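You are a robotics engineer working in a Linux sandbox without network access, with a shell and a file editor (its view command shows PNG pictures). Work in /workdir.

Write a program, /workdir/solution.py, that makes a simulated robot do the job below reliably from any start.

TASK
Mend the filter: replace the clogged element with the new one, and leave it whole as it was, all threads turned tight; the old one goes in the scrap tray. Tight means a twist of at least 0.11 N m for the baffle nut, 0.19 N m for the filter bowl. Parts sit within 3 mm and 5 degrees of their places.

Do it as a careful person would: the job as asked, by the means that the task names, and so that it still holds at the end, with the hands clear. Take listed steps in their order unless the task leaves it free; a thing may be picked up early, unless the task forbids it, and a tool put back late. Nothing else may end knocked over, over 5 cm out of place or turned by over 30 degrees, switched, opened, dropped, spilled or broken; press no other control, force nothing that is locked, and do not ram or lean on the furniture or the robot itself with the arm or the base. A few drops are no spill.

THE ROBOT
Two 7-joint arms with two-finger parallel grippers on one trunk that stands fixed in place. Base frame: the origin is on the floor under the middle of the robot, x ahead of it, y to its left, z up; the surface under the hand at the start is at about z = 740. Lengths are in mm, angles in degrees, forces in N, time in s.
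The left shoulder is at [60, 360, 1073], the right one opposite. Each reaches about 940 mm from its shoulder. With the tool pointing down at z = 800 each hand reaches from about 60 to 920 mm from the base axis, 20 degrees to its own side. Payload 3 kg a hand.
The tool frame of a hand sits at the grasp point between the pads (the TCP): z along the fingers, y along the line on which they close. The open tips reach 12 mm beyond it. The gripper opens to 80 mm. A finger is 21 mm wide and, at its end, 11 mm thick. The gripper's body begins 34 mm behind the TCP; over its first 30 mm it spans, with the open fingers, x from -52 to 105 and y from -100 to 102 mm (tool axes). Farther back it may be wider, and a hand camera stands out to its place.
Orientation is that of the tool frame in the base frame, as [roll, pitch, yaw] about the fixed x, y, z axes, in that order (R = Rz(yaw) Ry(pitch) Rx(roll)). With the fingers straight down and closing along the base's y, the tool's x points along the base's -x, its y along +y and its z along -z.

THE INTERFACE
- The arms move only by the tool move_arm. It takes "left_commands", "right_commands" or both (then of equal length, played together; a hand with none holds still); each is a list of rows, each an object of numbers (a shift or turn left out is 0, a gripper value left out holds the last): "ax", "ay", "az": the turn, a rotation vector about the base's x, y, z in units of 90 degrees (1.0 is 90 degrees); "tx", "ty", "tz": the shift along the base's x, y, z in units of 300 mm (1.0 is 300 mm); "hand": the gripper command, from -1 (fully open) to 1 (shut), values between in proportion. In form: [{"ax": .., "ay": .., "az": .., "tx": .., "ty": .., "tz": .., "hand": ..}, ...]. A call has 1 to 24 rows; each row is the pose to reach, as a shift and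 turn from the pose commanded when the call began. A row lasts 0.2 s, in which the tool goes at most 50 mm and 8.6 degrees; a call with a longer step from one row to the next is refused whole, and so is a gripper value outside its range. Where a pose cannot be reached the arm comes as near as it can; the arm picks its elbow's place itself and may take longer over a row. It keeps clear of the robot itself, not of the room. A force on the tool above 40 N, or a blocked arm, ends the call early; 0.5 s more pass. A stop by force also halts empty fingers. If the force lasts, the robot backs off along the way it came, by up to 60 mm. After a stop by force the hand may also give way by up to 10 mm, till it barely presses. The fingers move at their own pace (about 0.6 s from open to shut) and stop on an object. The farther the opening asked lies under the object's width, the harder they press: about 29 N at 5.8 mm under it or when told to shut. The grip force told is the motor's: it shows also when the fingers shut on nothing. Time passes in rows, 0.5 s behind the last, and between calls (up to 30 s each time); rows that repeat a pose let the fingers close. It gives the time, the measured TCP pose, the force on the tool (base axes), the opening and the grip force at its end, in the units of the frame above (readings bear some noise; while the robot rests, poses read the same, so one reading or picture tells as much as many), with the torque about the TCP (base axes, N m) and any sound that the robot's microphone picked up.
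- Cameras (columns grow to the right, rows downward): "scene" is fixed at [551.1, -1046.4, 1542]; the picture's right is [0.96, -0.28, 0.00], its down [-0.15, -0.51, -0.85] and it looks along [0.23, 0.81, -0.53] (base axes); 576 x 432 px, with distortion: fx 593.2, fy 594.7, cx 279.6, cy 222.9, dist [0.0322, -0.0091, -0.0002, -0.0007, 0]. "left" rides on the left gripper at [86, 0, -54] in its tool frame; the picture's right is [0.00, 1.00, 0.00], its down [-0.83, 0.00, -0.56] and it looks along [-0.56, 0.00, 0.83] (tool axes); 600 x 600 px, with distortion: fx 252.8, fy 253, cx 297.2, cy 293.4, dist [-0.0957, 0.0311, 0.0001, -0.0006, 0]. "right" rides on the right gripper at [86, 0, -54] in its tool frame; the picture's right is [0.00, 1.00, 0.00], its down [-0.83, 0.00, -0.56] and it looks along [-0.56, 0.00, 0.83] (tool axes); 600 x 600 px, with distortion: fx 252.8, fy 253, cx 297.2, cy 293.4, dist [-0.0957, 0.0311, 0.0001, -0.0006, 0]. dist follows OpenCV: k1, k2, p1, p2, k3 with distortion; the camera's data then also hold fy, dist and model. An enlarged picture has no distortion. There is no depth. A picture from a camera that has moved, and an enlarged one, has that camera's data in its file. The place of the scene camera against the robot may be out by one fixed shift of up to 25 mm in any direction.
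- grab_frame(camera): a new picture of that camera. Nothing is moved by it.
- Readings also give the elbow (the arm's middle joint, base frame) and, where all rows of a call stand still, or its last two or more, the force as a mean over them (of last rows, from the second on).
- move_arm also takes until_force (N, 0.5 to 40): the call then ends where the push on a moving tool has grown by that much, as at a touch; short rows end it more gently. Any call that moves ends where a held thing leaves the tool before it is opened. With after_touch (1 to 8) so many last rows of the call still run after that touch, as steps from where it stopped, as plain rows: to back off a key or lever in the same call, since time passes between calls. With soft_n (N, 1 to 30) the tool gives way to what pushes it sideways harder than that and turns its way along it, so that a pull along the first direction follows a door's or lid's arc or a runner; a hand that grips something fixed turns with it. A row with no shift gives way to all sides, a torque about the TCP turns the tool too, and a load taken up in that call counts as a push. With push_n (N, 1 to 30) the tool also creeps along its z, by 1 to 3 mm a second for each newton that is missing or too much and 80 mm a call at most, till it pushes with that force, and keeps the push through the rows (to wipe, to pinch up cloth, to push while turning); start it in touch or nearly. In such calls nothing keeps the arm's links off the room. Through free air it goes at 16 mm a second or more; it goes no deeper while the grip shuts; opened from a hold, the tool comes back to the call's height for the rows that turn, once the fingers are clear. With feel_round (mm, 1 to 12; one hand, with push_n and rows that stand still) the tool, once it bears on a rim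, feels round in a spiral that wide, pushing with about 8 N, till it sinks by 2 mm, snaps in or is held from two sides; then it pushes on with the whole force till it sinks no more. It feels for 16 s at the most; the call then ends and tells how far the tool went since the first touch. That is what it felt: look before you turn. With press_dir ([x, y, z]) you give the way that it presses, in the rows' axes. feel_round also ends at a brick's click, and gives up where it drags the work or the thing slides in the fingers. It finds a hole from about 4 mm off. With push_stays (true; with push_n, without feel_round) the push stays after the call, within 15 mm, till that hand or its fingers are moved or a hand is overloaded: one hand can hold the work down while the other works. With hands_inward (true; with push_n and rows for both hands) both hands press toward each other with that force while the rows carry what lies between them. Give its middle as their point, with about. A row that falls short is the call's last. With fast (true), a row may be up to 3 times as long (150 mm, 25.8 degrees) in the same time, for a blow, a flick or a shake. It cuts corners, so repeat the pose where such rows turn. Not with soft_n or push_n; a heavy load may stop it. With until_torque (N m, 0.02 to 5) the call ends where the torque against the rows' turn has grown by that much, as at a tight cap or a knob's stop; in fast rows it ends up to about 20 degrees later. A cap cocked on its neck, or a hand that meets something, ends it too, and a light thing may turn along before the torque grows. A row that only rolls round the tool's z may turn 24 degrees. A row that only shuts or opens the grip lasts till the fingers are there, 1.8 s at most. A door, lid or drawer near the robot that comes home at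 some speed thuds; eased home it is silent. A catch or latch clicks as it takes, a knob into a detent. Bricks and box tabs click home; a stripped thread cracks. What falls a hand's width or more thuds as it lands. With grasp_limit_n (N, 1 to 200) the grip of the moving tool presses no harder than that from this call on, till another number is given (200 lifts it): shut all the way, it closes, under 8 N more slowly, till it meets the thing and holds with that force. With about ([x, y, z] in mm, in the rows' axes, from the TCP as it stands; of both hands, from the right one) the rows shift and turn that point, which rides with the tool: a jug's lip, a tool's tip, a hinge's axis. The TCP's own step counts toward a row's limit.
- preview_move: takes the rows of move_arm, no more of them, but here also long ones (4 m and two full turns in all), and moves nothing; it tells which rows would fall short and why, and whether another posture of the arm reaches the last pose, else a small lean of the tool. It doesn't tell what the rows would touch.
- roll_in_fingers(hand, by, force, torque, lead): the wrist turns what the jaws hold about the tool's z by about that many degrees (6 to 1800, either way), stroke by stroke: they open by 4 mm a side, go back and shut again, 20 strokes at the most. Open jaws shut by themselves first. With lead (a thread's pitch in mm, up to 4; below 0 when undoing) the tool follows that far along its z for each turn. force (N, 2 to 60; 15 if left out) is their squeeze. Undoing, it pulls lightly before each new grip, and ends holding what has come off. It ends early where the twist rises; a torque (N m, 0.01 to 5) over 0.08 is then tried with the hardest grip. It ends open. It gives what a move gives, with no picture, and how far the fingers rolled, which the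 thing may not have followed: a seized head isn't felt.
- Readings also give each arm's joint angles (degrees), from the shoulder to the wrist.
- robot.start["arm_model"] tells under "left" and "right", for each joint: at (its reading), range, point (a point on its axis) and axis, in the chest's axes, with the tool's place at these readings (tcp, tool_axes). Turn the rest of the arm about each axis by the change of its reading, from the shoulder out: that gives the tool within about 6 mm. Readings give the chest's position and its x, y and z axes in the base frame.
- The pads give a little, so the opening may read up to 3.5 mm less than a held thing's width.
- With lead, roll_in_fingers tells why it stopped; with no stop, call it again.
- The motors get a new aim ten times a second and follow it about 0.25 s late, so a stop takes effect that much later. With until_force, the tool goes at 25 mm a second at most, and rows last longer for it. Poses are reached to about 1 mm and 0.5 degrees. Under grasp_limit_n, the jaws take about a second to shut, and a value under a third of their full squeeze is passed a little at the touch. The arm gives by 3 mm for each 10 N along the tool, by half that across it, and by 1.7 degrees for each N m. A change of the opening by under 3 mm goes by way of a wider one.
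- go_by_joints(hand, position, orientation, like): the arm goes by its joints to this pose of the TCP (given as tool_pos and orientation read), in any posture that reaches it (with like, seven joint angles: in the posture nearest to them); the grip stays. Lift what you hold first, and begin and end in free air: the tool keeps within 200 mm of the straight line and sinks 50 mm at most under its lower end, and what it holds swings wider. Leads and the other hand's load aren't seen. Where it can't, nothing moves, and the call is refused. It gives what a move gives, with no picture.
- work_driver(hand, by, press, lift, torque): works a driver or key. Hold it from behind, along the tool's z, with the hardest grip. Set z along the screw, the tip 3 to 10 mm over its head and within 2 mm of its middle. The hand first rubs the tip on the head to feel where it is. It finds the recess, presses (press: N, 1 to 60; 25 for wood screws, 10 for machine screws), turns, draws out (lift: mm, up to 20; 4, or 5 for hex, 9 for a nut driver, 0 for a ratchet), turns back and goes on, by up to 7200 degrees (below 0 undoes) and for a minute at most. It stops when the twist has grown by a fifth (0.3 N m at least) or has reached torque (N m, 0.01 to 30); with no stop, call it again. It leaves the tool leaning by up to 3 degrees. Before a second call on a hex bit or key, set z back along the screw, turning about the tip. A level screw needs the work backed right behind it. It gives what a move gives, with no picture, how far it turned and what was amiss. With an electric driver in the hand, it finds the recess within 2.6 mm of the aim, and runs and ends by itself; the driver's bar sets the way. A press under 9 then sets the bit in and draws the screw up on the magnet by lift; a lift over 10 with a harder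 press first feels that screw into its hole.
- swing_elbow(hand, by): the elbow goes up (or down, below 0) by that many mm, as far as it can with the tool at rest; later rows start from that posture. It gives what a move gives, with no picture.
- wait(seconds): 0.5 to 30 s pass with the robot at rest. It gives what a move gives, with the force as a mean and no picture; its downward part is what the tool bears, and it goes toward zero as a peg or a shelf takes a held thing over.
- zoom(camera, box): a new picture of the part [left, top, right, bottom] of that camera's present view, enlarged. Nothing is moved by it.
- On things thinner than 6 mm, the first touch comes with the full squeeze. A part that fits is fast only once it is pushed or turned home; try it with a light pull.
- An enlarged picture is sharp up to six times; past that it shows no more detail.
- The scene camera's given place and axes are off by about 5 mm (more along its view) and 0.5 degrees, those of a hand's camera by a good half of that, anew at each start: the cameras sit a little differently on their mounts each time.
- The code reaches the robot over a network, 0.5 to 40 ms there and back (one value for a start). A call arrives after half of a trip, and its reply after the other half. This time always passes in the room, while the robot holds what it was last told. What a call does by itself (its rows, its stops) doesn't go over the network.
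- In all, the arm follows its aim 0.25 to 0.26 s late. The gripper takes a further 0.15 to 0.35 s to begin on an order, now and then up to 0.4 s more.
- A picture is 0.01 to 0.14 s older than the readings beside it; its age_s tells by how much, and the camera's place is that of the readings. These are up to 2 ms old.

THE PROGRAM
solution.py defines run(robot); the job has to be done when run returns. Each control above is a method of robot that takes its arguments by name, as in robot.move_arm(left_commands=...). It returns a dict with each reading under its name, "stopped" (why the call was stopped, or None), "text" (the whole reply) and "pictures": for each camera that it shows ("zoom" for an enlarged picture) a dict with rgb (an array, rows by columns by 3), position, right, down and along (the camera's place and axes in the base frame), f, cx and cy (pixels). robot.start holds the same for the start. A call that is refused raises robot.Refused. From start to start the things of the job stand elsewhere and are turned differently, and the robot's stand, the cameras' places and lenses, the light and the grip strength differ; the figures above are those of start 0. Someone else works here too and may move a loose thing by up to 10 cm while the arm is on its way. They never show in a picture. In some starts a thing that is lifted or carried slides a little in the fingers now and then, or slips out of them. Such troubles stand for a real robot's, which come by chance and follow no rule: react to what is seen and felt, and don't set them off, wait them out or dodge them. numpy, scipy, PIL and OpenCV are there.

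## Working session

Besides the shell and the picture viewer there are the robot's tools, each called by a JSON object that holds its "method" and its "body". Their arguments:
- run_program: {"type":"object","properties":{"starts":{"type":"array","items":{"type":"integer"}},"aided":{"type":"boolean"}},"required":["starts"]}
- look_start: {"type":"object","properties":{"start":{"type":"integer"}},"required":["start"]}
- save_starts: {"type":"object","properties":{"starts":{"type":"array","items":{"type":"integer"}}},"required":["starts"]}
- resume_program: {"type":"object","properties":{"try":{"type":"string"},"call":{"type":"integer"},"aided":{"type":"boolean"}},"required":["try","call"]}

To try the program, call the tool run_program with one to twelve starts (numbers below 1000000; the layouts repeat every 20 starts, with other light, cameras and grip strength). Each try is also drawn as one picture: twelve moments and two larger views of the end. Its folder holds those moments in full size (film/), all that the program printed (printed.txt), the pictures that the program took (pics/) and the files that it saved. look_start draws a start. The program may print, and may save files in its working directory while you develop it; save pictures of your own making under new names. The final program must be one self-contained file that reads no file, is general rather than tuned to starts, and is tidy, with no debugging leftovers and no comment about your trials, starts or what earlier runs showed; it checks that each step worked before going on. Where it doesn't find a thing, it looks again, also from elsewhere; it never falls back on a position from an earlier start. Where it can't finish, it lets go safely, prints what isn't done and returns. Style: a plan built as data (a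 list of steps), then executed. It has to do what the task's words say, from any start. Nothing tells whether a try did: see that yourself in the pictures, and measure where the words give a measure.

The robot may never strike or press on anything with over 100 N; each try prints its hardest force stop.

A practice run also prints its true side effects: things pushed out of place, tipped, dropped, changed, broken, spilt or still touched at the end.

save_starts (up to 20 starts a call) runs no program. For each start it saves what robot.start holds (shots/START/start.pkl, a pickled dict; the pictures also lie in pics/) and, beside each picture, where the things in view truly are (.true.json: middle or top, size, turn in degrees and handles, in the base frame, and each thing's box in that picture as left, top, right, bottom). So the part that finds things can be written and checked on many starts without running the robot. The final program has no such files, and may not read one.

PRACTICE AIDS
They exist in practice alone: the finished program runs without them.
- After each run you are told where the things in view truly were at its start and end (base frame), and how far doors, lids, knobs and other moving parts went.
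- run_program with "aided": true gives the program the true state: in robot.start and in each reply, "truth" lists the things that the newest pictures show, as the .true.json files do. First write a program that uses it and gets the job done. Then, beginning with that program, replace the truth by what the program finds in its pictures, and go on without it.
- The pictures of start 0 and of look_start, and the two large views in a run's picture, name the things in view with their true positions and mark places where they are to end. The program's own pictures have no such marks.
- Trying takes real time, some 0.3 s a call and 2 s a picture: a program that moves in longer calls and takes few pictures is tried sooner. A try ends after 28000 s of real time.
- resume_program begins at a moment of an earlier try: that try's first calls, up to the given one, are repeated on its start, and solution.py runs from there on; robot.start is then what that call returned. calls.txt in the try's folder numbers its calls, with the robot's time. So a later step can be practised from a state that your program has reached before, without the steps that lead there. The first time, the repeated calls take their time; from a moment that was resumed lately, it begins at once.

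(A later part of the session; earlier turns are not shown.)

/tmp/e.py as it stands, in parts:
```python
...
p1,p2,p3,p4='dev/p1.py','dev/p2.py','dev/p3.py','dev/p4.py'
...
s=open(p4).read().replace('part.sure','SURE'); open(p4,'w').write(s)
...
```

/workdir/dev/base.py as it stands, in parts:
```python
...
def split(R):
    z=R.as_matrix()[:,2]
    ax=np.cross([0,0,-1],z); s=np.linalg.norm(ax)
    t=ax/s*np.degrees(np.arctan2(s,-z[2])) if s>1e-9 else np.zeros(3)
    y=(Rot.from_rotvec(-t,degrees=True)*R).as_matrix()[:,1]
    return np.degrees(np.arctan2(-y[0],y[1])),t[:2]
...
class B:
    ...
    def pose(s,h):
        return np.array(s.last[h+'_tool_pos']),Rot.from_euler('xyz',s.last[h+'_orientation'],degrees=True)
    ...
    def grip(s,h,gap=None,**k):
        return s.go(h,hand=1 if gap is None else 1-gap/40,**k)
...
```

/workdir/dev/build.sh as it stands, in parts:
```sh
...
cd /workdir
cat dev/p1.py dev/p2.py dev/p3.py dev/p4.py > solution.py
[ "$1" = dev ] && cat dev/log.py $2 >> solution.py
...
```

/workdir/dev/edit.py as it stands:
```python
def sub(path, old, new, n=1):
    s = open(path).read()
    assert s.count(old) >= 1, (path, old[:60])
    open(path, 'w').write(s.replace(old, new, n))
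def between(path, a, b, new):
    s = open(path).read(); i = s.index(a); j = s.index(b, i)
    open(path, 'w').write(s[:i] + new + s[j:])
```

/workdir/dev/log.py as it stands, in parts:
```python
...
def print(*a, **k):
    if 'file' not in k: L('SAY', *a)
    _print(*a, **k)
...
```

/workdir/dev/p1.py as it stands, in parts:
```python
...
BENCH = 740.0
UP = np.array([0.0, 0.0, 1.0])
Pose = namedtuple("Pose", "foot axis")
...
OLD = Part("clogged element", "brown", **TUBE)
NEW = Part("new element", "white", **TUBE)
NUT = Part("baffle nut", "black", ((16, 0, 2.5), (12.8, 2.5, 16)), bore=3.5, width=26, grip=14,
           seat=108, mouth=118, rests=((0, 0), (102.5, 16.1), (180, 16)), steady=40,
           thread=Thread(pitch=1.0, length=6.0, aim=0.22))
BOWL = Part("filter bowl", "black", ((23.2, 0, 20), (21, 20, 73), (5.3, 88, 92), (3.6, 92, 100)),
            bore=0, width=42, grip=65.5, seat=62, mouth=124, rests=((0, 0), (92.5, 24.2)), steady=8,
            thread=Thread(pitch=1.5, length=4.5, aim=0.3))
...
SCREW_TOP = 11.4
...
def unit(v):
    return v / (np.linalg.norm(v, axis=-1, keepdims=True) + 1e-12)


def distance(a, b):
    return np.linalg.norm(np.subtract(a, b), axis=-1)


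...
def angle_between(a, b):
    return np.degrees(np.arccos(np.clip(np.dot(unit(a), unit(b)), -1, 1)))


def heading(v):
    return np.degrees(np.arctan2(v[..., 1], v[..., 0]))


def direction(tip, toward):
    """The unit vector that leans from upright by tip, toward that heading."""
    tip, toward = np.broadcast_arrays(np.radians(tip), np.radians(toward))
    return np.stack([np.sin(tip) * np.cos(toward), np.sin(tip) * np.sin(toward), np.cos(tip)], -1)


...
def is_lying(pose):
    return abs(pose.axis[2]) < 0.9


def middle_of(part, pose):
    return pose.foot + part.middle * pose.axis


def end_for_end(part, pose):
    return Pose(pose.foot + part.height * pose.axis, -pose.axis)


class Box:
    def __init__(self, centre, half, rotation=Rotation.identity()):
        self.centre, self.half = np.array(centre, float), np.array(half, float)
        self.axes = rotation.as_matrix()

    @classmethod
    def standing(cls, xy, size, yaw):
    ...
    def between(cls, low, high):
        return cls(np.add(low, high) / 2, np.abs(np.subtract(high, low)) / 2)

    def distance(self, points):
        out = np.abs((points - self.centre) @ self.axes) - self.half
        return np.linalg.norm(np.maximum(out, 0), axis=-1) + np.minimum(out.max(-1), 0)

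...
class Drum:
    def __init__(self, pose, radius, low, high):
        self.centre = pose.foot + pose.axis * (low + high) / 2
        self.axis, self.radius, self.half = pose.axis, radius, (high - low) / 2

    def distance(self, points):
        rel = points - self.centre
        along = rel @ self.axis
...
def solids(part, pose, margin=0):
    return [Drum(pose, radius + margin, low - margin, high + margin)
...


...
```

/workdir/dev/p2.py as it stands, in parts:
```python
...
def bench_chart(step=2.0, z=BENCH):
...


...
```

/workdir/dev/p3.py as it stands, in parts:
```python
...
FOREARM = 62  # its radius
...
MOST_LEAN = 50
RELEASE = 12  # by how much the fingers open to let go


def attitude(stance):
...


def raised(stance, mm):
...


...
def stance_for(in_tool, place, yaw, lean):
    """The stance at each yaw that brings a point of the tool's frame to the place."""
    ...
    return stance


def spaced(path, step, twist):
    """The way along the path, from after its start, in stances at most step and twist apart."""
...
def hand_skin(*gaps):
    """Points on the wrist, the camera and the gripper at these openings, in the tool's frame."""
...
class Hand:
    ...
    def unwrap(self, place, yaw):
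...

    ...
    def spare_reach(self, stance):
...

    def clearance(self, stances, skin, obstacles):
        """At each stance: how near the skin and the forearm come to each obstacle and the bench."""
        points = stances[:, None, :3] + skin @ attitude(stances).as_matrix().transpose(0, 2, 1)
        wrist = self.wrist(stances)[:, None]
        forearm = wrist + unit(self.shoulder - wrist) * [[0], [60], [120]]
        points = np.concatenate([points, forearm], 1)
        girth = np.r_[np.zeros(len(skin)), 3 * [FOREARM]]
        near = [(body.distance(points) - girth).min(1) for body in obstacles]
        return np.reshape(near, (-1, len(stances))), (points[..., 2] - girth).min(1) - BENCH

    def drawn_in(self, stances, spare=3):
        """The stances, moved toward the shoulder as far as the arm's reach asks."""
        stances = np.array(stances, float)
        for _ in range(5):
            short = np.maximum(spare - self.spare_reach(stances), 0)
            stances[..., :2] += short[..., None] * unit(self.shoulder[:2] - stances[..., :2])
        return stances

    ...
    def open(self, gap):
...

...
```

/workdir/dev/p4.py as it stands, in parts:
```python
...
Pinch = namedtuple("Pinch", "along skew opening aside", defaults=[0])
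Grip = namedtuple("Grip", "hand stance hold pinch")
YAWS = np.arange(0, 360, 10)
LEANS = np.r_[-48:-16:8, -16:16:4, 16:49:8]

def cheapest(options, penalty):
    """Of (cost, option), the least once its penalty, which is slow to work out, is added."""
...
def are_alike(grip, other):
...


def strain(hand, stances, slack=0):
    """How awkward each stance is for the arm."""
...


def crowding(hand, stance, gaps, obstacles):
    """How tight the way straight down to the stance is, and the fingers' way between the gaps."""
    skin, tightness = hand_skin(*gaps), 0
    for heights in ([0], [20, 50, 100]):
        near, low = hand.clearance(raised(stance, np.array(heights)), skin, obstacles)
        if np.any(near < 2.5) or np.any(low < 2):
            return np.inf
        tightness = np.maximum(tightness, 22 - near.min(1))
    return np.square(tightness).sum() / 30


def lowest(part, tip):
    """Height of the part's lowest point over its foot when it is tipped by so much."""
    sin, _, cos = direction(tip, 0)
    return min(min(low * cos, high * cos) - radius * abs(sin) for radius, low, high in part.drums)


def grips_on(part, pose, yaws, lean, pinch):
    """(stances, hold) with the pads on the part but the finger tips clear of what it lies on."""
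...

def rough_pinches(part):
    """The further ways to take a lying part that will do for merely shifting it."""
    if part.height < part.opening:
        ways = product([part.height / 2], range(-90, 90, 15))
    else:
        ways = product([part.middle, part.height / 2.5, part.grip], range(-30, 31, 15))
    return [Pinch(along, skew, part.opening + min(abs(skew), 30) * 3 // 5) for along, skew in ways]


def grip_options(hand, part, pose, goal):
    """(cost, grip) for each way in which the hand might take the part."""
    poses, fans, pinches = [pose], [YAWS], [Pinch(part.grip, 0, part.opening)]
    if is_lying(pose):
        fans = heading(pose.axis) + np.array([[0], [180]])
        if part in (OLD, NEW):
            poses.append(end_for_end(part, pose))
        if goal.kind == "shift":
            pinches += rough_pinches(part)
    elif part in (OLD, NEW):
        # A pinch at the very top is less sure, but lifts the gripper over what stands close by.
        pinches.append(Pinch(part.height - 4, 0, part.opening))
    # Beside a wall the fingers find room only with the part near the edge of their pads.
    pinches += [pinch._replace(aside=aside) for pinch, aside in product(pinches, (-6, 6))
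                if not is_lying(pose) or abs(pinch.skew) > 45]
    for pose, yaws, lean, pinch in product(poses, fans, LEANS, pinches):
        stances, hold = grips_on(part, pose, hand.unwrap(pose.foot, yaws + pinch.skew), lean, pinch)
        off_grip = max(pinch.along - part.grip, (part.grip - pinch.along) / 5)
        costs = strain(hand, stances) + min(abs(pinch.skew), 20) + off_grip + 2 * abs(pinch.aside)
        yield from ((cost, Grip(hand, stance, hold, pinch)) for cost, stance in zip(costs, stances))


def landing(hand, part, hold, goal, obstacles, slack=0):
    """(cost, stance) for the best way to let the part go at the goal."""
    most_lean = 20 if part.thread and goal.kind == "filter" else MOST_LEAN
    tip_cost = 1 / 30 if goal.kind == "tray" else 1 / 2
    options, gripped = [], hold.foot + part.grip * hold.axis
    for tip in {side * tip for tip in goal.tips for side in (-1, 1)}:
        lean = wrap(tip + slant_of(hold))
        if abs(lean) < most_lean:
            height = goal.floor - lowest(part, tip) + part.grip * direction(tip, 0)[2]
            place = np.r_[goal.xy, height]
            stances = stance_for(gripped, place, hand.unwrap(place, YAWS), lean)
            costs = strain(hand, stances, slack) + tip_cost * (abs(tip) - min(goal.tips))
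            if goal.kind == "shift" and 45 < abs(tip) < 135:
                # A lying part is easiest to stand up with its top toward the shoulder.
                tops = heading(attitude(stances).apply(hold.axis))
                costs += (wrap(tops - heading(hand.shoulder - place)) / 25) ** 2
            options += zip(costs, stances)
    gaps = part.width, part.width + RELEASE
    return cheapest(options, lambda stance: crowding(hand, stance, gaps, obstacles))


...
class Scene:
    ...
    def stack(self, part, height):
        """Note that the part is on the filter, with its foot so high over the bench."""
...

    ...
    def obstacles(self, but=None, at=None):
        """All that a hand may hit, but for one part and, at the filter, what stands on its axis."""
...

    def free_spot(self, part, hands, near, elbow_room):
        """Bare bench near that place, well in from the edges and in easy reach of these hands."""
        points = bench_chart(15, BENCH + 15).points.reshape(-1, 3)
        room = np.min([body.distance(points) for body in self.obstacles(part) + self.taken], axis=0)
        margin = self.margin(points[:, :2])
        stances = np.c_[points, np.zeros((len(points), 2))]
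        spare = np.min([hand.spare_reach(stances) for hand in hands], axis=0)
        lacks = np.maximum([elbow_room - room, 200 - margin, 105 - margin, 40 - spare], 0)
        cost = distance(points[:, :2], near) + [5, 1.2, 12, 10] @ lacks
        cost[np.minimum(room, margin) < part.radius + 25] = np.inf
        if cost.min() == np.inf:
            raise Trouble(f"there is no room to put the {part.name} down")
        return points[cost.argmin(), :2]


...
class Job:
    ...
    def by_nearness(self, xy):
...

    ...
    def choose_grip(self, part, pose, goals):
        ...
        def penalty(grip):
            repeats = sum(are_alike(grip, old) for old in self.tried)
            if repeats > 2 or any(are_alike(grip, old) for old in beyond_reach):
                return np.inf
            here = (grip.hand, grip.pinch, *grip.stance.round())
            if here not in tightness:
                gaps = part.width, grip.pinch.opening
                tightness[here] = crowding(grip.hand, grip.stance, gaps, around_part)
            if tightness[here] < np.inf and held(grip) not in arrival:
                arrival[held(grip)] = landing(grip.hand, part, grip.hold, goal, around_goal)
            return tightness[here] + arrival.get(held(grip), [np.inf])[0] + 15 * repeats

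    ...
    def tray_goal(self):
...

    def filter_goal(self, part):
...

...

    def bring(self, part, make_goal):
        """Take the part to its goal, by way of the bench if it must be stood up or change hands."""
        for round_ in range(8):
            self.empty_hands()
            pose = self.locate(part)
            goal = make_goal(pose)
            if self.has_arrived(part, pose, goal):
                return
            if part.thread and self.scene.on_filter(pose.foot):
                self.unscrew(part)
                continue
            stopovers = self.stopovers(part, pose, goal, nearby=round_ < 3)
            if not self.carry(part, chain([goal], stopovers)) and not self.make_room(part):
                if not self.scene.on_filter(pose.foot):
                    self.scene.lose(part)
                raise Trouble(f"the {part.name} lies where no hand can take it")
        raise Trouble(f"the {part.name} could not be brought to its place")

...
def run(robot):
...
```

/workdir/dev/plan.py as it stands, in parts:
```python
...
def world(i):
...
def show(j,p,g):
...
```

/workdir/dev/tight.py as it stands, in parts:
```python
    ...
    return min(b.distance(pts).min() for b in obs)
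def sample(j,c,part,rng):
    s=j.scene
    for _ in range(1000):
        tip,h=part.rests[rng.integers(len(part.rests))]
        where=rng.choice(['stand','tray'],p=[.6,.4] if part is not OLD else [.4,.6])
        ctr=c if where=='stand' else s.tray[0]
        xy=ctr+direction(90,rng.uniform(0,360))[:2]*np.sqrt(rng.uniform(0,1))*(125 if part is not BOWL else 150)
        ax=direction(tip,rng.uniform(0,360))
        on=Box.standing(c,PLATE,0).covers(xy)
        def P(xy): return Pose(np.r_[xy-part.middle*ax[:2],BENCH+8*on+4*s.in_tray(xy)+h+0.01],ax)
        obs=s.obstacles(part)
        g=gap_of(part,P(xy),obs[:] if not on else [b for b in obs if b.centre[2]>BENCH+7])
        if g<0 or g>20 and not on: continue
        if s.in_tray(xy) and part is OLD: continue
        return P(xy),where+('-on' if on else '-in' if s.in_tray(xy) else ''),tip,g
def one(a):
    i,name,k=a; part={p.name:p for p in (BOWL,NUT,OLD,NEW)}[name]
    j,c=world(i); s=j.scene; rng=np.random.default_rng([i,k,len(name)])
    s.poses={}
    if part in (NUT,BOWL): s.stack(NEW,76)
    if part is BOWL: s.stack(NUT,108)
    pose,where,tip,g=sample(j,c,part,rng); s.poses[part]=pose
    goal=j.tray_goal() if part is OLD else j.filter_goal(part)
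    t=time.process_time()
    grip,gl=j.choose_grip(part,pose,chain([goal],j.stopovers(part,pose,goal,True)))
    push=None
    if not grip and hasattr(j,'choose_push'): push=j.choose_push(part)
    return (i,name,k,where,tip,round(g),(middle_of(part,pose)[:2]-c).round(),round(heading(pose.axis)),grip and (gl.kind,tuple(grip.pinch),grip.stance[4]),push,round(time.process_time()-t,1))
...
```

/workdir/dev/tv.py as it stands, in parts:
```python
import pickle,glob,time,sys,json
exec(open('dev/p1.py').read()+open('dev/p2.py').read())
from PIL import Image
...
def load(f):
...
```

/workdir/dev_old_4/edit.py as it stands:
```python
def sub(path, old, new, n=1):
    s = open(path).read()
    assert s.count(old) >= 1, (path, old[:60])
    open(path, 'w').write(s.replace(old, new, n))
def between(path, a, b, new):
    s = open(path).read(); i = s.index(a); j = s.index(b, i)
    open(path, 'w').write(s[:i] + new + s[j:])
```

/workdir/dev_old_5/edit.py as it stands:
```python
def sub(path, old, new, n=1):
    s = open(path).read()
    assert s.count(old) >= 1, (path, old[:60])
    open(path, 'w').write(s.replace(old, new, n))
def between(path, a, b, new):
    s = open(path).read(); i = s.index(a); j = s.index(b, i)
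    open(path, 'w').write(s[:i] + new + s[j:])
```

```bash
cd /tmp/bash_jobs.1000/0324415031fc && cat stdout stderr; cat rc 2>/dev/null; ps aux | grep -E "tight|plan" | head
```

```text
0 -100.0 r [ 760. -240.] [ 760. -360.] old l [-40. -16.]->tray [  0. -16.] room 24 new [ 836. -291.] r [140.   0.]->filter [70.  0.] room 17 45.9
1 -250.0 r [ 775. -405.] [ 775. -525.] old r [ 50. -12.]->tray [  0. -12.] room 24 new [ 847. -281.] r [10.  0.]->filter [50.  0.] room 4 26.1
2 0.0 r [ 715. -150.] [ 760. -255.] old l [-60.  -4.]->tray [ 0. -4.] room 25 new [ 818. -172.] r [20. -4.]->filter [60. -4.] room 17 32.1
3 -150.0 r [ 790. -405.] [670. -15.] old r [ 60. -24.]->tray [ 20. -24.] room 23 new [ 767. -306.] r [70.  4.]->filter [60.  4.] room 19 61.0
4 50.0 l [670. 195.] [670. -75.] old l [-70.   0.]->tray [-0.  0.] room 26 new [ 795. -237.] r [ 50. -12.]->filter [ 60. -12.] room 99 23.8
5 -100.0 r [ 805. -345.] [ 670. -240.] old l [-40. -16.]->tray [  0. -16.] room 24 new [ 774. -250.] r [70.  8.]->filter [70.  8.] room 22 44.8
6 0.0 r [ 775. -135.] [ 805. -285.] old l [-60.  -4.]->tray [ 0. -4.] room 25 new [ 731. -219.] r [60. -4.]->filter [60. -4.] room 24 31.9
7 0.0 r [ 775. -150.] [ 775. -270.] old l [-60.  -4.]->tray [-0. -4.] room 25 new [663.  48.] r [10. -4.]->filter [60. -4.] room 24 35.4
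8 0.0 r [ 760. -120.] [ 775. -300.] old l [-60.  -4.]->tray [-0. -4.] room 25 new [ 773. -197.] r [100. -12.]->filter [ 70. -12.] room 16 34.1
9 -150.0 r [ 775. -360.] [670. -15.] old r [ 60. -24.]->tray [ 20. -24.] room 23 new [ 767. -259.] r [-60.   4.]->filter [60.  4.] room 17 52.1
10 -50.0 r [ 730. -210.] [ 775. -315.] old l [-60. -12.]->tray [  0. -12.] room 24 new [ 834. -226.] r [150.   4.]->filter [90.  4.] room 25 37.8
11 -50.0 r [ 790. -180.] [ 790. -315.] old l [-60. -12.]->tray [  0. -12.] room 24 new [ 725. -232.] r [40. -8.]->filter [70. -8.] room 17 33.6
12 50.0 l [670. 195.] [670. -75.] old l [-70.   0.]->tray [0. 0.] room 26 new [794. -94.] r [ 60. -12.]->filter [ 60. -12.] room 35 16.7
13 -150.0 r [ 775. -300.] [ 775. -420.] old r [ 60. -24.]->tray [ 20. -24.] room 23 new [ 708. -184.] r [  0. -16.]->filter [ 60. -16.] room 11 66.4
14 -100.0 r [ 700. -255.] [ 775. -375.] old l [-40. -16.]->tray [ -0. -16.] room 24 new [ 804. -278.] r [20.  0.]->filter [70.  0.] room 21 44.8
15 -50.0 r [ 760. -195.] [ 775. -315.] old l [-60. -12.]->tray [  0. -12.] room 24 new [ 847. -242.] r [150.   8.]->filter [100.   8.] room 17 33.0
16 -100.0 r [ 775. -255.] [ 775. -375.] old l [-40. -16.]->tray [ -0. -16.] room 24 new [ 666. -261.] r [30.  0.]->filter [70.  0.] room 29 40.5
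17 50.0 l [670. 195.] [670. -75.] old l [-70.   0.]->tray [0. 0.] room 26 new [758. -33.] r [ 90. -16.]->filter [ 80. -16.] room 13 25.4
18 -100.0 r [ 775. -255.] [ 775. -375.] old l [-40. -16.]->tray [  0. -16.] room 24 new [709.   2.] r [90.  8.]->filter [70.  8.] room 22 44.3
19 -50.0 r [ 775. -210.] [ 775. -330.] old l [-60. -12.]->tray [  0. -12.] room 24 new [ 668. -285.] r [50.  0.]->filter [70.  0.] room 42 32.1
multiprocessing.pool.RemoteTraceback: 
"""
Traceback (most recent call last):
  File "/workdir/dev/tight.py", line 24, in one
    j,c=world(i); s=j.scene; rng=np.random.default_rng([i,k,len(name)])
        ~~~~~^^^
  File "<string>", line 16, in world
  File "<string>", line 294, in draw
TypeError: sample() missing 2 required positional arguments: 'part' and 'rng'
"""

The above exception was the direct cause of the following exception:

Traceback (most recent call last):
  File "/workdir/dev/tight.py", line 39, in <module>
    with Pool(2) as P: R=P.map(one,jobs,1)
                         ~~~~~^^^^^^^^^^^^
TypeError: sample() missing 2 required positional arguments: 'part' and 'rng'

real	0m4.349s
user	0m5.462s
sys	0m1.390s
1
agent     8162  0.0  0.0   4320  2668 ?        S    01:03   0:00 grep -E tight|plan
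```

```bash
cd /workdir && sed -i 's/def sample(/def drawn(/; s/=sample(j/=drawn(j/' dev/tight.py && python3 - <<'E'
exec(open('dev/edit.py').read())
between('dev/p3.py','    def clearance(','    def drawn_in(','''    def clearance(self, stances, skin, obstacles):
        """At each stance: how near the skin and the forearm come to each obstacle and the bench."""
        points = stances[:, None, :3] + skin @ attitude(stances).as_matrix().transpose(0, 2, 1)
        wrist = self.wrist(stances)[:, None]
        forearm = wrist + unit(self.shoulder - wrist) * [[0], [60], [120]]
        points = np.concatenate([points, forearm], 1)
        girth = np.r_[np.zeros(len(skin)), 3 * [FOREARM]]
        heights = points[..., 2] - girth
        least, near = heights.min(0), np.full((len(obstacles), len(stances)), np.inf)
        for row, body in zip(near, obstacles):
            level = least < body.top + ROOMY
            if level.any():
                row[:] = (body.distance(points[:, level]) - girth[level]).min(1)
        return near, heights.min(1) - BENCH

''')
sub('dev/p3.py','''RELEASE = 12  # by how much the fingers open to let go
''','''RELEASE = 12  # by how much the fingers open to let go
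ROOMY = 22  # a clearance beyond which more is no better
''')
sub('dev/p1.py','''        self.axes = rotation.as_matrix()
''','''        self.axes = rotation.as_matrix()
        self.top = self.centre[2] + np.abs(self.axes[2]) @ self.half
''')
sub('dev/p1.py','''        self.axis, self.radius, self.half = pose.axis, radius, (high - low) / 2
''','''        self.axis, self.radius, self.half = pose.axis, radius, (high - low) / 2
        steep = np.abs(self.axis[..., 2]).clip(0, 1)
        self.top = self.centre[..., 2] + self.half * steep + radius * np.sqrt(1 - steep ** 2)
''')
between('dev/p4.py','def crowding(','def lowest(','''def crowding(hand, stance, gaps, obstacles):
    """How tight the way straight down to the stance is, and the fingers' way between the gaps."""
    standing, least = [body.top > BENCH + SCREW_TOP + 1 for body in obstacles], ROOMY
    for heights in ([0], [20, 50, 100]):
        near, low = hand.clearance(raised(stance, np.array(heights)), hand_skin(*gaps), obstacles)
        if np.any(near < 2.5) or np.any(low < 2):
            return np.inf
        least = near[standing].min(initial=least)
    return (ROOMY - least) ** 2 / 20


''')
sub('dev/p4.py','off_grip + 2 * abs(pinch.aside)','off_grip + 4 * abs(pinch.aside)')
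E
sed -i 's/for i in range(20):\n    j,c/X/' dev/plan.py
export OMP_NUM_THREADS=1 OPENBLAS_NUM_THREADS=1; timeout 60 python3 -u dev/plan.py
```

```text
0 -100.0 r [ 760. -240.] [ 760. -360.] old l [-40. -16.]->tray [  0. -16.] room 86 new [ 836. -291.] r [140.   0.]->filter [70.  0.] room 17 6.9
1 -250.0 r [ 775. -405.] [ 775. -525.] old r [ 50. -12.]->tray [  0. -12.] room 106 new [ 847. -281.] r [10.  0.]->filter [50.  0.] room 4 7.1
2 0.0 r [ 715. -150.] [ 760. -255.] old l [-60.  -4.]->tray [ 0. -4.] room 105 new [ 818. -172.] r [20. -4.]->filter [60. -4.] room 17 6.3
3 -150.0 r [ 790. -405.] [670. -15.] old r [ 60. -24.]->tray [ 20. -24.] room 150 new [ 767. -306.] r [70.  4.]->filter [60.  4.] room 19 6.6
4 50.0 l [670. 195.] [670. -75.] old l [-70.   0.]->tray [-0.  0.] room 139 new [ 795. -237.] r [ 50. -12.]->filter [ 60. -12.] room 145 7.6
5 -100.0 r [ 805. -345.] [ 670. -240.] old l [-40. -16.]->tray [  0. -16.] room 83 new [ 774. -250.] r [70.  8.]->filter [70.  8.] room 22 7.1
```

```bash
cd /workdir && cat > /tmp/p.py <<'E'
exec(open('/workdir/dev/plan.py').read().split("if __name__")[0])
import cProfile,pstats
j,c=world(0); s=j.scene
for p in (BOWL,NUT):
    xy=s.free_spot(p,[j.worker],c,90); s.poses[p]=Pose(np.r_[xy,BENCH],UP)
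def f():
    show(j,OLD,j.tray_goal()); s.poses.pop(OLD); show(j,NEW,j.filter_goal(NEW))
cProfile.run('f()','/tmp/prof'); pstats.Stats('/tmp/prof').sort_stats('cumtime').print_stats(22)
E
OMP_NUM_THREADS=1 timeout 100 python3 /tmp/p.py | tail -28 | cut -c1-150
```

```text
   Ordered by: cumulative time
   List reduced from 228 to 22 due to restriction <22>

   ncalls  tottime  percall  cumtime  percall filename:lineno(function)
        1    0.000    0.000    8.824    8.824 {built-in method builtins.exec}
        1    0.000    0.000    8.824    8.824 <string>:1(<module>)
        1    0.000    0.000    8.824    8.824 /tmp/p.py:6(f)
        2    0.008    0.004    8.824    4.412 <string>:22(show)
        2    0.017    0.009    8.610    4.305 <string>:1236(choose_grip)
     53/4    0.016    0.000    7.542    1.886 <string>:887(cheapest)
      928    0.042    0.000    7.333    0.008 <string>:1243(penalty)
     1120    0.150    0.000    7.210    0.006 <string>:910(crowding)
     2053    1.791    0.001    6.881    0.003 <string>:745(clearance)
       51    0.007    0.000    1.958    0.038 <string>:968(landing)
      192    0.001    0.000    1.816    0.009 <string>:986(<lambda>)
     2975    0.207    0.000    1.687    0.001 <string>:736(wrist)
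     5354    0.616    0.000    1.598    0.000 <string>:163(distance)
    90838    1.430    0.000    1.430    0.000 {method 'reduce' of 'numpy.ufunc' objects}
     9099    0.837    0.000    1.313    0.000 <string>:185(distance)
    14692    0.030    0.000    1.209    0.000 <string>:946(grip_options)
     5913    0.357    0.000    0.809    0.000 <string>:642(attitude)
      461    0.040    0.000    0.675    0.001 <string>:902(strain)
      922    0.008    0.000    0.612    0.001 <string>:742(spare_reach)
```

```bash
cd /workdir && export OMP_NUM_THREADS=1 OPENBLAS_NUM_THREADS=1; time timeout 560 python3 dev/tight.py 1
```

```text
('baffle nut', 'stand', 0) 1 no grip 0 nor push 0
('baffle nut', 'stand', 102.5) 4 no grip 1 nor push 1
('baffle nut', 'stand-on', 0) 1 no grip 0 nor push 0
('baffle nut', 'tray', 0) 7 no grip 2 nor push 2
('baffle nut', 'tray', 102.5) 3 no grip 2 nor push 2
('baffle nut', 'tray', 180) 3 no grip 0 nor push 0
('baffle nut', 'tray-in', 0) 1 no grip 1 nor push 1
('clogged element', 'stand', 0) 3 no grip 0 nor push 0
('clogged element', 'stand', 90) 3 no grip 2 nor push 2
('clogged element', 'tray', 0) 8 no grip 1 nor push 1
('clogged element', 'tray', 90) 6 no grip 1 nor push 1
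('filter bowl', 'stand', 0) 3 no grip 0 nor push 0
('filter bowl', 'stand', 92.5) 9 no grip 4 nor push 4
('filter bowl', 'tray', 0) 5 no grip 0 nor push 0
('filter bowl', 'tray', 92.5) 3 no grip 1 nor push 1
('new element', 'stand', 0) 5 no grip 2 nor push 2
('new element', 'stand', 90) 6 no grip 3 nor push 3
('new element', 'stand-on', 0) 1 no grip 0 nor push 0
('new element', 'tray', 0) 3 no grip 0 nor push 0
('new element', 'tray', 90) 5 no grip 2 nor push 2
80 22 22 cpu mean 5.6 max 20.4
real	5m30.919s
user	10m33.192s
sys	0m2.855s
```

```bash
cd /workdir && python3 - <<'E'
import pickle
R=pickle.load(open('/tmp/tight.pkl','rb'))
for r in R:
    if not r[8]: print(r[0],r[1],r[3],'tip',r[4],'gap',r[5],'rel',r[6],'head',r[7],'cpu',r[-1])
print()
for r in R:
    if r[8] and (r[8][1][3] or r[8][1][1]): print(r[0],r[1],r[3],r[4],r[5],r[6],r[8])
E
```

```text
0 filter bowl stand tip 92.5 gap 3 rel [59. 59.] head 2 cpu 8.8
2 filter bowl stand tip 92.5 gap 9 rel [116.  88.] head -165 cpu 5.8
5 filter bowl stand tip 92.5 gap 11 rel [100. -58.] head 101 cpu 7.7
16 filter bowl tray tip 92.5 gap 4 rel [ 95. 134.] head -172 cpu 9.0
17 filter bowl stand tip 92.5 gap 6 rel [126. -64.] head 39 cpu 8.4
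0 baffle nut tray tip 102.5 gap 8 rel [132. 155.] head -103 cpu 10.7
4 baffle nut tray-in tip 0 gap 4 rel [ 59. 216.] head -180 cpu 6.9
5 baffle nut tray tip 0 gap 7 rel [ 62. 137.] head 0 cpu 3.7
9 baffle nut stand tip 102.5 gap 9 rel [39. 84.] head 164 cpu 8.0
10 baffle nut tray tip 102.5 gap 3 rel [ 99. 149.] head 8 cpu 6.6
13 baffle nut tray tip 0 gap 18 rel [119. 230.] head 180 cpu 1.8
9 clogged element tray tip 0 gap 13 rel [119. 173.] head 0 cpu 3.1
10 clogged element stand tip 90 gap 18 rel [81. -5.] head -167 cpu 17.2
13 clogged element stand tip 90 gap 16 rel [ 98. -51.] head 116 cpu 12.3
15 clogged element tray tip 90 gap 5 rel [107. 198.] head -174 cpu 18.5
0 new element tray tip 90 gap 14 rel [133. 172.] head -102 cpu 17.8
2 new element stand tip 90 gap 17 rel [ 73. -24.] head 87 cpu 14.0
8 new element stand tip 0 gap 4 rel [ 60. -19.] head 0 cpu 6.0
9 new element stand tip 90 gap 6 rel [ 70. -19.] head 146 cpu 20.4
14 new element stand tip 0 gap 11 rel [ 67. -24.] head 0 cpu 7.4
16 new element tray tip 90 gap 0 rel [ 86. 149.] head -172 cpu 15.5
18 new element stand tip 90 gap 19 rel [77. 27.] head -84 cpu 13.6

3 filter bowl tray 92.5 13 [-42. 209.] ('shift', (65.5, 30, 80, 0), np.float64(-4.0))
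1 baffle nut stand 102.5 19 [-3. 86.] ('shift', (8.0, 15, 55, 0), np.float64(-12.0))
14 baffle nut tray 0 17 [117. 240.] ('stopover', (14, 0, 46, -6), np.float64(24.0))
16 baffle nut tray 0 13 [113. 267.] ('filter', (14, 0, 46, 6), np.float64(16.0))
18 baffle nut stand 102.5 5 [ 21. -79.] ('shift', (8.0, -45, 64, 0), np.float64(-24.0))
0 clogged element tray 90 3 [  7. 138.] ('shift', (16.0, -15, 52, 0), np.float64(0.0))
2 clogged element tray 0 0 [ 19. 149.] ('tray', (20.5, 0, 43, 6), np.float64(4.0))
6 clogged element tray 90 20 [  3. 126.] ('shift', (16.0, 75, 61, 0), np.float64(4.0))
17 clogged element tray 90 7 [ 84. 135.] ('shift', (16.0, 75, 61, 0), np.float64(-12.0))
3 new element tray 90 10 [-28. 211.] ('shift', (16.0, 75, 61, 0), np.float64(-8.0))
6 new element tray 90 11 [ -8. 129.] ('shift', (16.0, -30, 61, 0), np.float64(-8.0))
10 new element tray 90 1 [-24. 216.] ('shift', (16.0, -60, 61, 0), np.float64(40.0))
11 new element stand 90 6 [-68.  44.] ('shift', (16.0, -75, 61, 0), np.float64(-16.0))
13 new element tray 0 5 [102. 214.] ('filter', (20.5, 0, 43, -6), np.float64(32.0))
```

```bash
cd /workdir && python3 - <<'E'
exec(open('dev/edit.py').read())
between('dev/p4.py','def rough_pinches(','def landing(','''def rough_pinches(part):
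    """The further ways to take a lying part that will do for merely shifting it."""
    if part.height > part.opening:
        ways = product([part.middle, part.height / 2.5, part.grip], range(-30, 31, 15))
        return [Pinch(along, skew, part.opening + abs(skew) * 3 // 5) for along, skew in ways]
    skews = np.arange(-90, 90, 15)
    spans = np.abs(direction(skews, 0)) @ [part.height, 0, 2 * part.radius]
    return [Pinch(part.height / 2, skew, round(span + 14), aside)
            for (skew, span), aside in product(zip(skews, spans), (0, -6, 6))
            if not aside or abs(skew) > 45]


def pinches_on(part, lying, shifting):
    """(cost, pinch) for the usual way to take the part, and for those that need less room."""
    pinches = [Pinch(part.grip, 0, part.opening)]
    if part in (OLD, NEW) and not lying:
        # A pinch at the very top is less sure, but lifts the gripper over what stands close by.
        pinches.append(Pinch(part.height - 4, 0, part.opening))
    # Beside a wall the fingers find room only with the part near the edge of their pads.
    tight = [pinch._replace(opening=round(2 * part.radius + 9), aside=aside)
             for pinch, aside in product(pinches, [0] if lying else [0, -6, 6])]
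    if lying and shifting:
        pinches += rough_pinches(part)
    for pinch in pinches + tight:
        off_grip = max(pinch.along - part.grip, (part.grip - pinch.along) / 5) + abs(pinch.aside)
        yield off_grip + min(abs(pinch.skew), 20) + 22 * (pinch in tight), pinch


def grip_options(hand, part, pose, goal):
    """(cost, grip) for each way in which the hand might take the part."""
    lying = is_lying(pose)
    poses = [pose, end_for_end(part, pose)] if lying and part in (OLD, NEW) else [pose]
    fans = heading(pose.axis) + np.array([[0], [180]]) if lying else [YAWS]
    pinches = pinches_on(part, lying, goal.kind == "shift")
    for (extra, pinch), pose, yaws, lean in product(pinches, poses, fans, LEANS):
        stances, hold = grips_on(part, pose, hand.unwrap(pose.foot, yaws + pinch.skew), lean, pinch)
        for cost, stance in zip(strain(hand, stances) + extra, stances):
            yield cost, Grip(hand, stance, hold, pinch)


def push_ways(part, pose, obstacles, plight):
    """(cost, way, length) for the clear straight pushes that leave the part better placed."""
    skin = np.concatenate([drum.skin(8) for drum in solids(part, pose)])
    lengths, middle = np.arange(0, 81, 10), middle_of(part, pose)
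    for way in direction(90, np.arange(0, 360, 15)):
        shifts = np.multiply.outer(lengths, way)
        room = np.array([body.distance(skin + shifts[:, None]).min(1) for body in obstacles])
        clear = np.logical_and.accumulate((room > np.minimum(room[:, :1], 2) - 1.5).all(0))
        costs = plight(middle + shifts)[clear]
        if costs.min() < costs[0] - 20:
            yield costs.min() / 3, way, lengths[costs.argmin()]


def push_options(hand, part, pose, cost, way, length):
    """(cost, push) for each way in which the hand's shut fingers might make that push."""
    floor = pose.foot[2] + lowest(part, angle_between(pose.axis, UP))
    middle, ahead = middle_of(part, pose), np.arange(0, 120, 2)
    inside = np.min([drum.distance(middle - ahead[:, None] * way) for drum in solids(part, pose)], 0)
    behind = ahead[np.argmax(inside > 22)]
    place = np.r_[(middle - behind * way)[:2], max(floor + 7, BENCH + 11)]
    for lean in LEANS[::2]:
        starts = stance_for([0, 0, 12], place, hand.unwrap(place, YAWS[::2]), lean)
        starts = raised(starts, 10 * abs(direction(lean, 0)[0]))
        ends = starts + np.r_[(length + 10) * way, 0, 0]
        for extra, start, end in zip(strain(hand, starts) + strain(hand, ends), starts, ends):
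            yield cost + extra / 2, Push(hand, start, end)


''')
sub('dev/p4.py','''Grip = namedtuple("Grip", "hand stance hold pinch")
''','''Grip = namedtuple("Grip", "hand stance hold pinch")
Push = namedtuple("Push", "hand stance end")
''')
sub('dev/p4.py','gaps = part.width, grip.pinch.opening','gaps = part.thinnest, grip.pinch.opening')
between('dev/p4.py','    def free_spot(','        cost[np.minimum(room','''    def plight(self, points, part, hands, elbow_room):
        """How ill each place suits the part: for want of room, of bench or of the hands' reach."""
        room = np.min([body.distance(points) for body in self.obstacles(part) + self.taken], axis=0)
        margin = self.margin(points[:, :2])
        stances = np.c_[points, np.zeros((len(points), 2))]
        spare = np.min([hand.spare_reach(stances) for hand in hands], axis=0)
        lacks = np.maximum([elbow_room - room, 200 - margin, 105 - margin, 40 - spare], 0)
        return [5, 1.2, 12, 10] @ lacks, np.minimum(room, margin)

    def free_spot(self, part, hands, near, elbow_room):
        """Bare bench near that place, well in from the edges and in easy reach of these hands."""
        points = bench_chart(15, BENCH + 15).points.reshape(-1, 3)
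        cost, room = self.plight(points, part, hands, elbow_room)
        cost += distance(points[:, :2], near)
''')
sub('dev/p4.py','cost[np.minimum(room, margin) < part.radius + 25]','cost[room < part.radius + 25]')
sub('dev/p4.py','''    def bring(self, part, make_goal):
''','''    def choose_push(self, part):
        scene, pose = self.scene, self.scene.poses[part]
        others, nearest = scene.obstacles(part), self.by_nearness(pose.foot[:2])[:1]
        ways = push_ways(part, pose, others, lambda at: scene.plight(at, part, nearest, 90)[0] / 5)

        def penalty(push):
            tightness = crowding(push.hand, push.stance, [0], others + solids(part, pose))
            if tightness < np.inf:
                way = spaced([push.stance, push.end], 8, 8)
                if np.all(push.hand.clearance(way, hand_skin(0), others)[0] > 2.5):
                    return tightness + 30 * sum(are_alike(push, old) for old in self.tried)
            return np.inf

        options = [option for way, hand in product(ways, self.hands)
                   for option in push_options(hand, part, pose, *way)]
        return cheapest(options, penalty)[1]

    def bring(self, part, make_goal):
''')
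E
cat > /tmp/t2.py <<'E'
exec(open('/workdir/dev/tight.py').read().split("if __name__=='__main__':\n    from multi")[0])
if __name__=='__main__':
    from multiprocessing import Pool
    R=[r for r in pickle.load(open('/tmp/tight.pkl','rb')) if not r[8]]
    def two(r):
        x=one(r[:3]); p=x[9]
        print(*x[:8],x[8],p and (p.hand.name,p.stance,(p.end-p.stance)[:2]),x[10],flush=True)
    with Pool(2) as P: P.map(two,R,1)
E
export OMP_NUM_THREADS=1 OPENBLAS_NUM_THREADS=1; time timeout 500 python3 /tmp/t2.py
```

```text
0 filter bowl 0 stand 92.5 3 [59. 59.] 2 None None 6.1
2 filter bowl 0 stand 92.5 9 [116.  88.] -165 None None 7.4
5 filter bowl 0 stand 92.5 11 [100. -58.] 101 None None 8.0
16 filter bowl 0 tray 92.5 4 [ 95. 134.] -172 None None 7.9
17 filter bowl 0 stand 92.5 6 [126. -64.] 39 None None 6.1
0 baffle nut 0 tray 102.5 8 [132. 155.] -103 None None 9.3
4 baffle nut 0 tray-in 0 4 [ 59. 216.] -180 ('filter', (14, 0, 41, 0), np.float64(0.0)) None 4.8
5 baffle nut 0 tray 0 7 [ 62. 137.] 0 None None 5.1
9 baffle nut 0 stand 102.5 9 [39. 84.] 164 None None 9.3
10 baffle nut 0 tray 102.5 3 [ 99. 149.] 8 None None 7.3
13 baffle nut 0 tray 0 18 [119. 230.] 180 None None 2.5
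9 clogged element 0 tray 0 13 [119. 173.] 0 None None 4.0
10 clogged element 0 stand 90 18 [81. -5.] -167 None None 14.6
13 clogged element 0 stand 90 16 [ 98. -51.] 116 None None 12.4
15 clogged element 0 tray 90 5 [107. 198.] -174 None None 17.2
0 new element 0 tray 90 14 [133. 172.] -102 None None 16.4
8 new element 0 stand 0 4 [ 60. -19.] 0 None None 6.3
2 new element 0 stand 90 17 [ 73. -24.] 87 None None 13.1
14 new element 0 stand 0 11 [ 67. -24.] 0 None None 6.8
9 new element 0 stand 90 6 [ 70. -19.] 146 None None 13.8
18 new element 0 stand 90 19 [77. 27.] -84 None None 13.7
16 new element 0 tray 90 0 [ 86. 149.] -172 None None 15.6
real	2m9.031s
user	4m12.130s
sys	0m1.004s
```

```bash
cd /workdir && cat > /tmp/t3.py <<'E'
exec(open('/workdir/dev/tight.py').read().split("if __name__=='__main__':\n    from multi")[0])
R=[r for r in pickle.load(open('/tmp/tight.pkl','rb')) if not r[8]]
for r in R:
    i,name,k=r[:3]; part={p.name:p for p in (BOWL,NUT,OLD,NEW)}[name]
    j,c=world(i); s=j.scene; rng=np.random.default_rng([i,k,len(name)]); s.poses={}
    if part in (NUT,BOWL): s.stack(NEW,76)
    if part is BOWL: s.stack(NUT,108)
    pose,where,tip,g=drawn(j,c,part,rng); s.poses[part]=pose
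    others=s.obstacles(part); nearest=j.by_nearness(pose.foot[:2])[:1]
    ways=list(push_ways(part,pose,others,lambda at:s.plight(at,part,nearest,90)[0]/5))
    opts=[o for w,h in product(ways,j.hands) for o in push_options(h,part,pose,*w) if o[0]<np.inf]
    bestn=(-99,None)
    for cost,p in opts[::3]:
        near,low=p.hand.clearance(p.stance[None],hand_skin(0),others+solids(part,pose))
        v=min(near.min(),low.min())
        if v>bestn[0]: bestn=(round(v,1),int(near.argmin()),round(low.min()),p.hand.name,p.stance[3:])
    print(r[0],r[1],r[6],'ways',[round(heading(w[1])) for w in ways],'opts',len(opts),bestn,'board',s.furniture and s.furniture[0].centre[:2]-c,flush=True)
E
OMP_NUM_THREADS=1 timeout 300 python3 /tmp/t3.py
```

```text
0 filter bowl [59. 59.] ways [-90, -75] opts 51 (np.float64(-7.7), 2, 11, 'right', array([160.,  48.])) board [272. -65.]
2 filter bowl [116.  88.] ways [105, 120, 135, 150, 165, 180, -165, -150] opts 12 (np.float64(-16.3), 18, 11, 'left', array([-200.,   48.])) board [307. -28.]
5 filter bowl [100. -58.] ways [120, 135, 150, 165, 180, -165, -150, -135, -120, -105, -90] opts 145 (np.float64(-1.3), 2, 11, 'right', array([200.,  32.])) board [229. -92.]
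16 filter bowl [ 95. 134.] ways [180, -165, -150, -135, -120] opts 28 (np.float64(-1.6), 13, 8, 'left', array([-40., -32.])) board [291.  78.]
17 filter bowl [126. -64.] ways [135, 150, 165, 180, -165, -150, -135, -120, -105] opts 0 (-99, None) board [308.  38.]
0 baffle nut [132. 155.] ways [75, 90, 105, 120, 135, 150, 165, 180, -165, -150, -135, -120] opts 0 (-99, None) board [272. -65.]
4 baffle nut [ 59. 216.] ways [105, 120, 135, 150, 165, 180, -165, -150, -135, -120] opts 546 (np.float64(0.4), 11, 11, 'left', array([ 0., -8.])) board [329. 127.]
5 baffle nut [ 62. 137.] ways [165, 180, -165, -150, -135, -120] opts 99 (np.float64(-2.0), 0, 11, 'left', array([-180.,   32.])) board [229. -92.]
9 baffle nut [39. 84.] ways [120, 135, 150, 165, 180, -165] opts 221 (np.float64(1.6), 2, 11, 'right', array([200.,  16.])) board [241. -22.]
10 baffle nut [ 99. 149.] ways [90, -150, -135, -120, -105] opts 76 (np.float64(3.4), 11, 11, 'left', array([-200.,   32.])) board [259.  -6.]
13 baffle nut [119. 230.] ways [75, 90, 105, 120, 135, 150] opts 23 (np.float64(3.4), 12, 11, 'left', array([-180.,   32.])) board [221. -88.]
9 clogged element [119. 173.] ways [75, 90, 105, 120, 135, 150, 165, 180, -135, -120] opts 0 (-99, None) board [241. -22.]
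10 clogged element [81. -5.] ways [-150, -135, -120, -105, -90, -75] opts 67 (np.float64(-10.4), 2, 8, 'right', array([ 40., -32.])) board [259.  -6.]
13 clogged element [ 98. -51.] ways [120, 135, 150, 165, 180, -165, -150, -135, -120, -105] opts 198 (np.float64(5.0), 0, 11, 'right', array([  0., -16.])) board [221. -88.]
15 clogged element [107. 198.] ways [90] opts 18 (np.float64(2.1), 12, 11, 'left', array([-180.,   32.])) board [345. 124.]
0 new element [133. 172.] ways [75, 90, 105, 120, 135, 150, 165, 180, -165, -150, -135, -120] opts 5 (np.float64(-2.8), 11, 11, 'left', array([-200.,   48.])) board [272. -65.]
2 new element [ 73. -24.] ways [-135, -120, -105, -90, -75, -60] opts 92 (np.float64(-14.5), 2, 11, 'left', array([-200.,   32.])) board [307. -28.]
8 new element [ 60. -19.] ways [-90, -75, -60] opts 62 (np.float64(-12.8), 2, 11, 'right', array([200.,  16.])) board [355. 132.]
9 new element [ 70. -19.] ways [-90, -75] opts 91 (np.float64(-2.1), 4, 11, 'right', array([ 0., -8.])) board [241. -22.]
14 new element [ 67. -24.] ways [-105, -90, -75] opts 108 (np.float64(-8.5), 2, 11, 'right', array([20., -8.])) board [315.  12.]
16 new element [ 86. 149.] ways [-165, -150, -135, -120, -105] opts 59 (np.float64(-2.0), 10, 8, 'left', array([-20., -32.])) board [291.  78.]
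18 new element [77. 27.] ways [-165, -150, -135, -120, -105, -90, -75] opts 108 (np.float64(-4.8), 2, 11, 'right', array([200.,  32.])) board [292. -50.]
```

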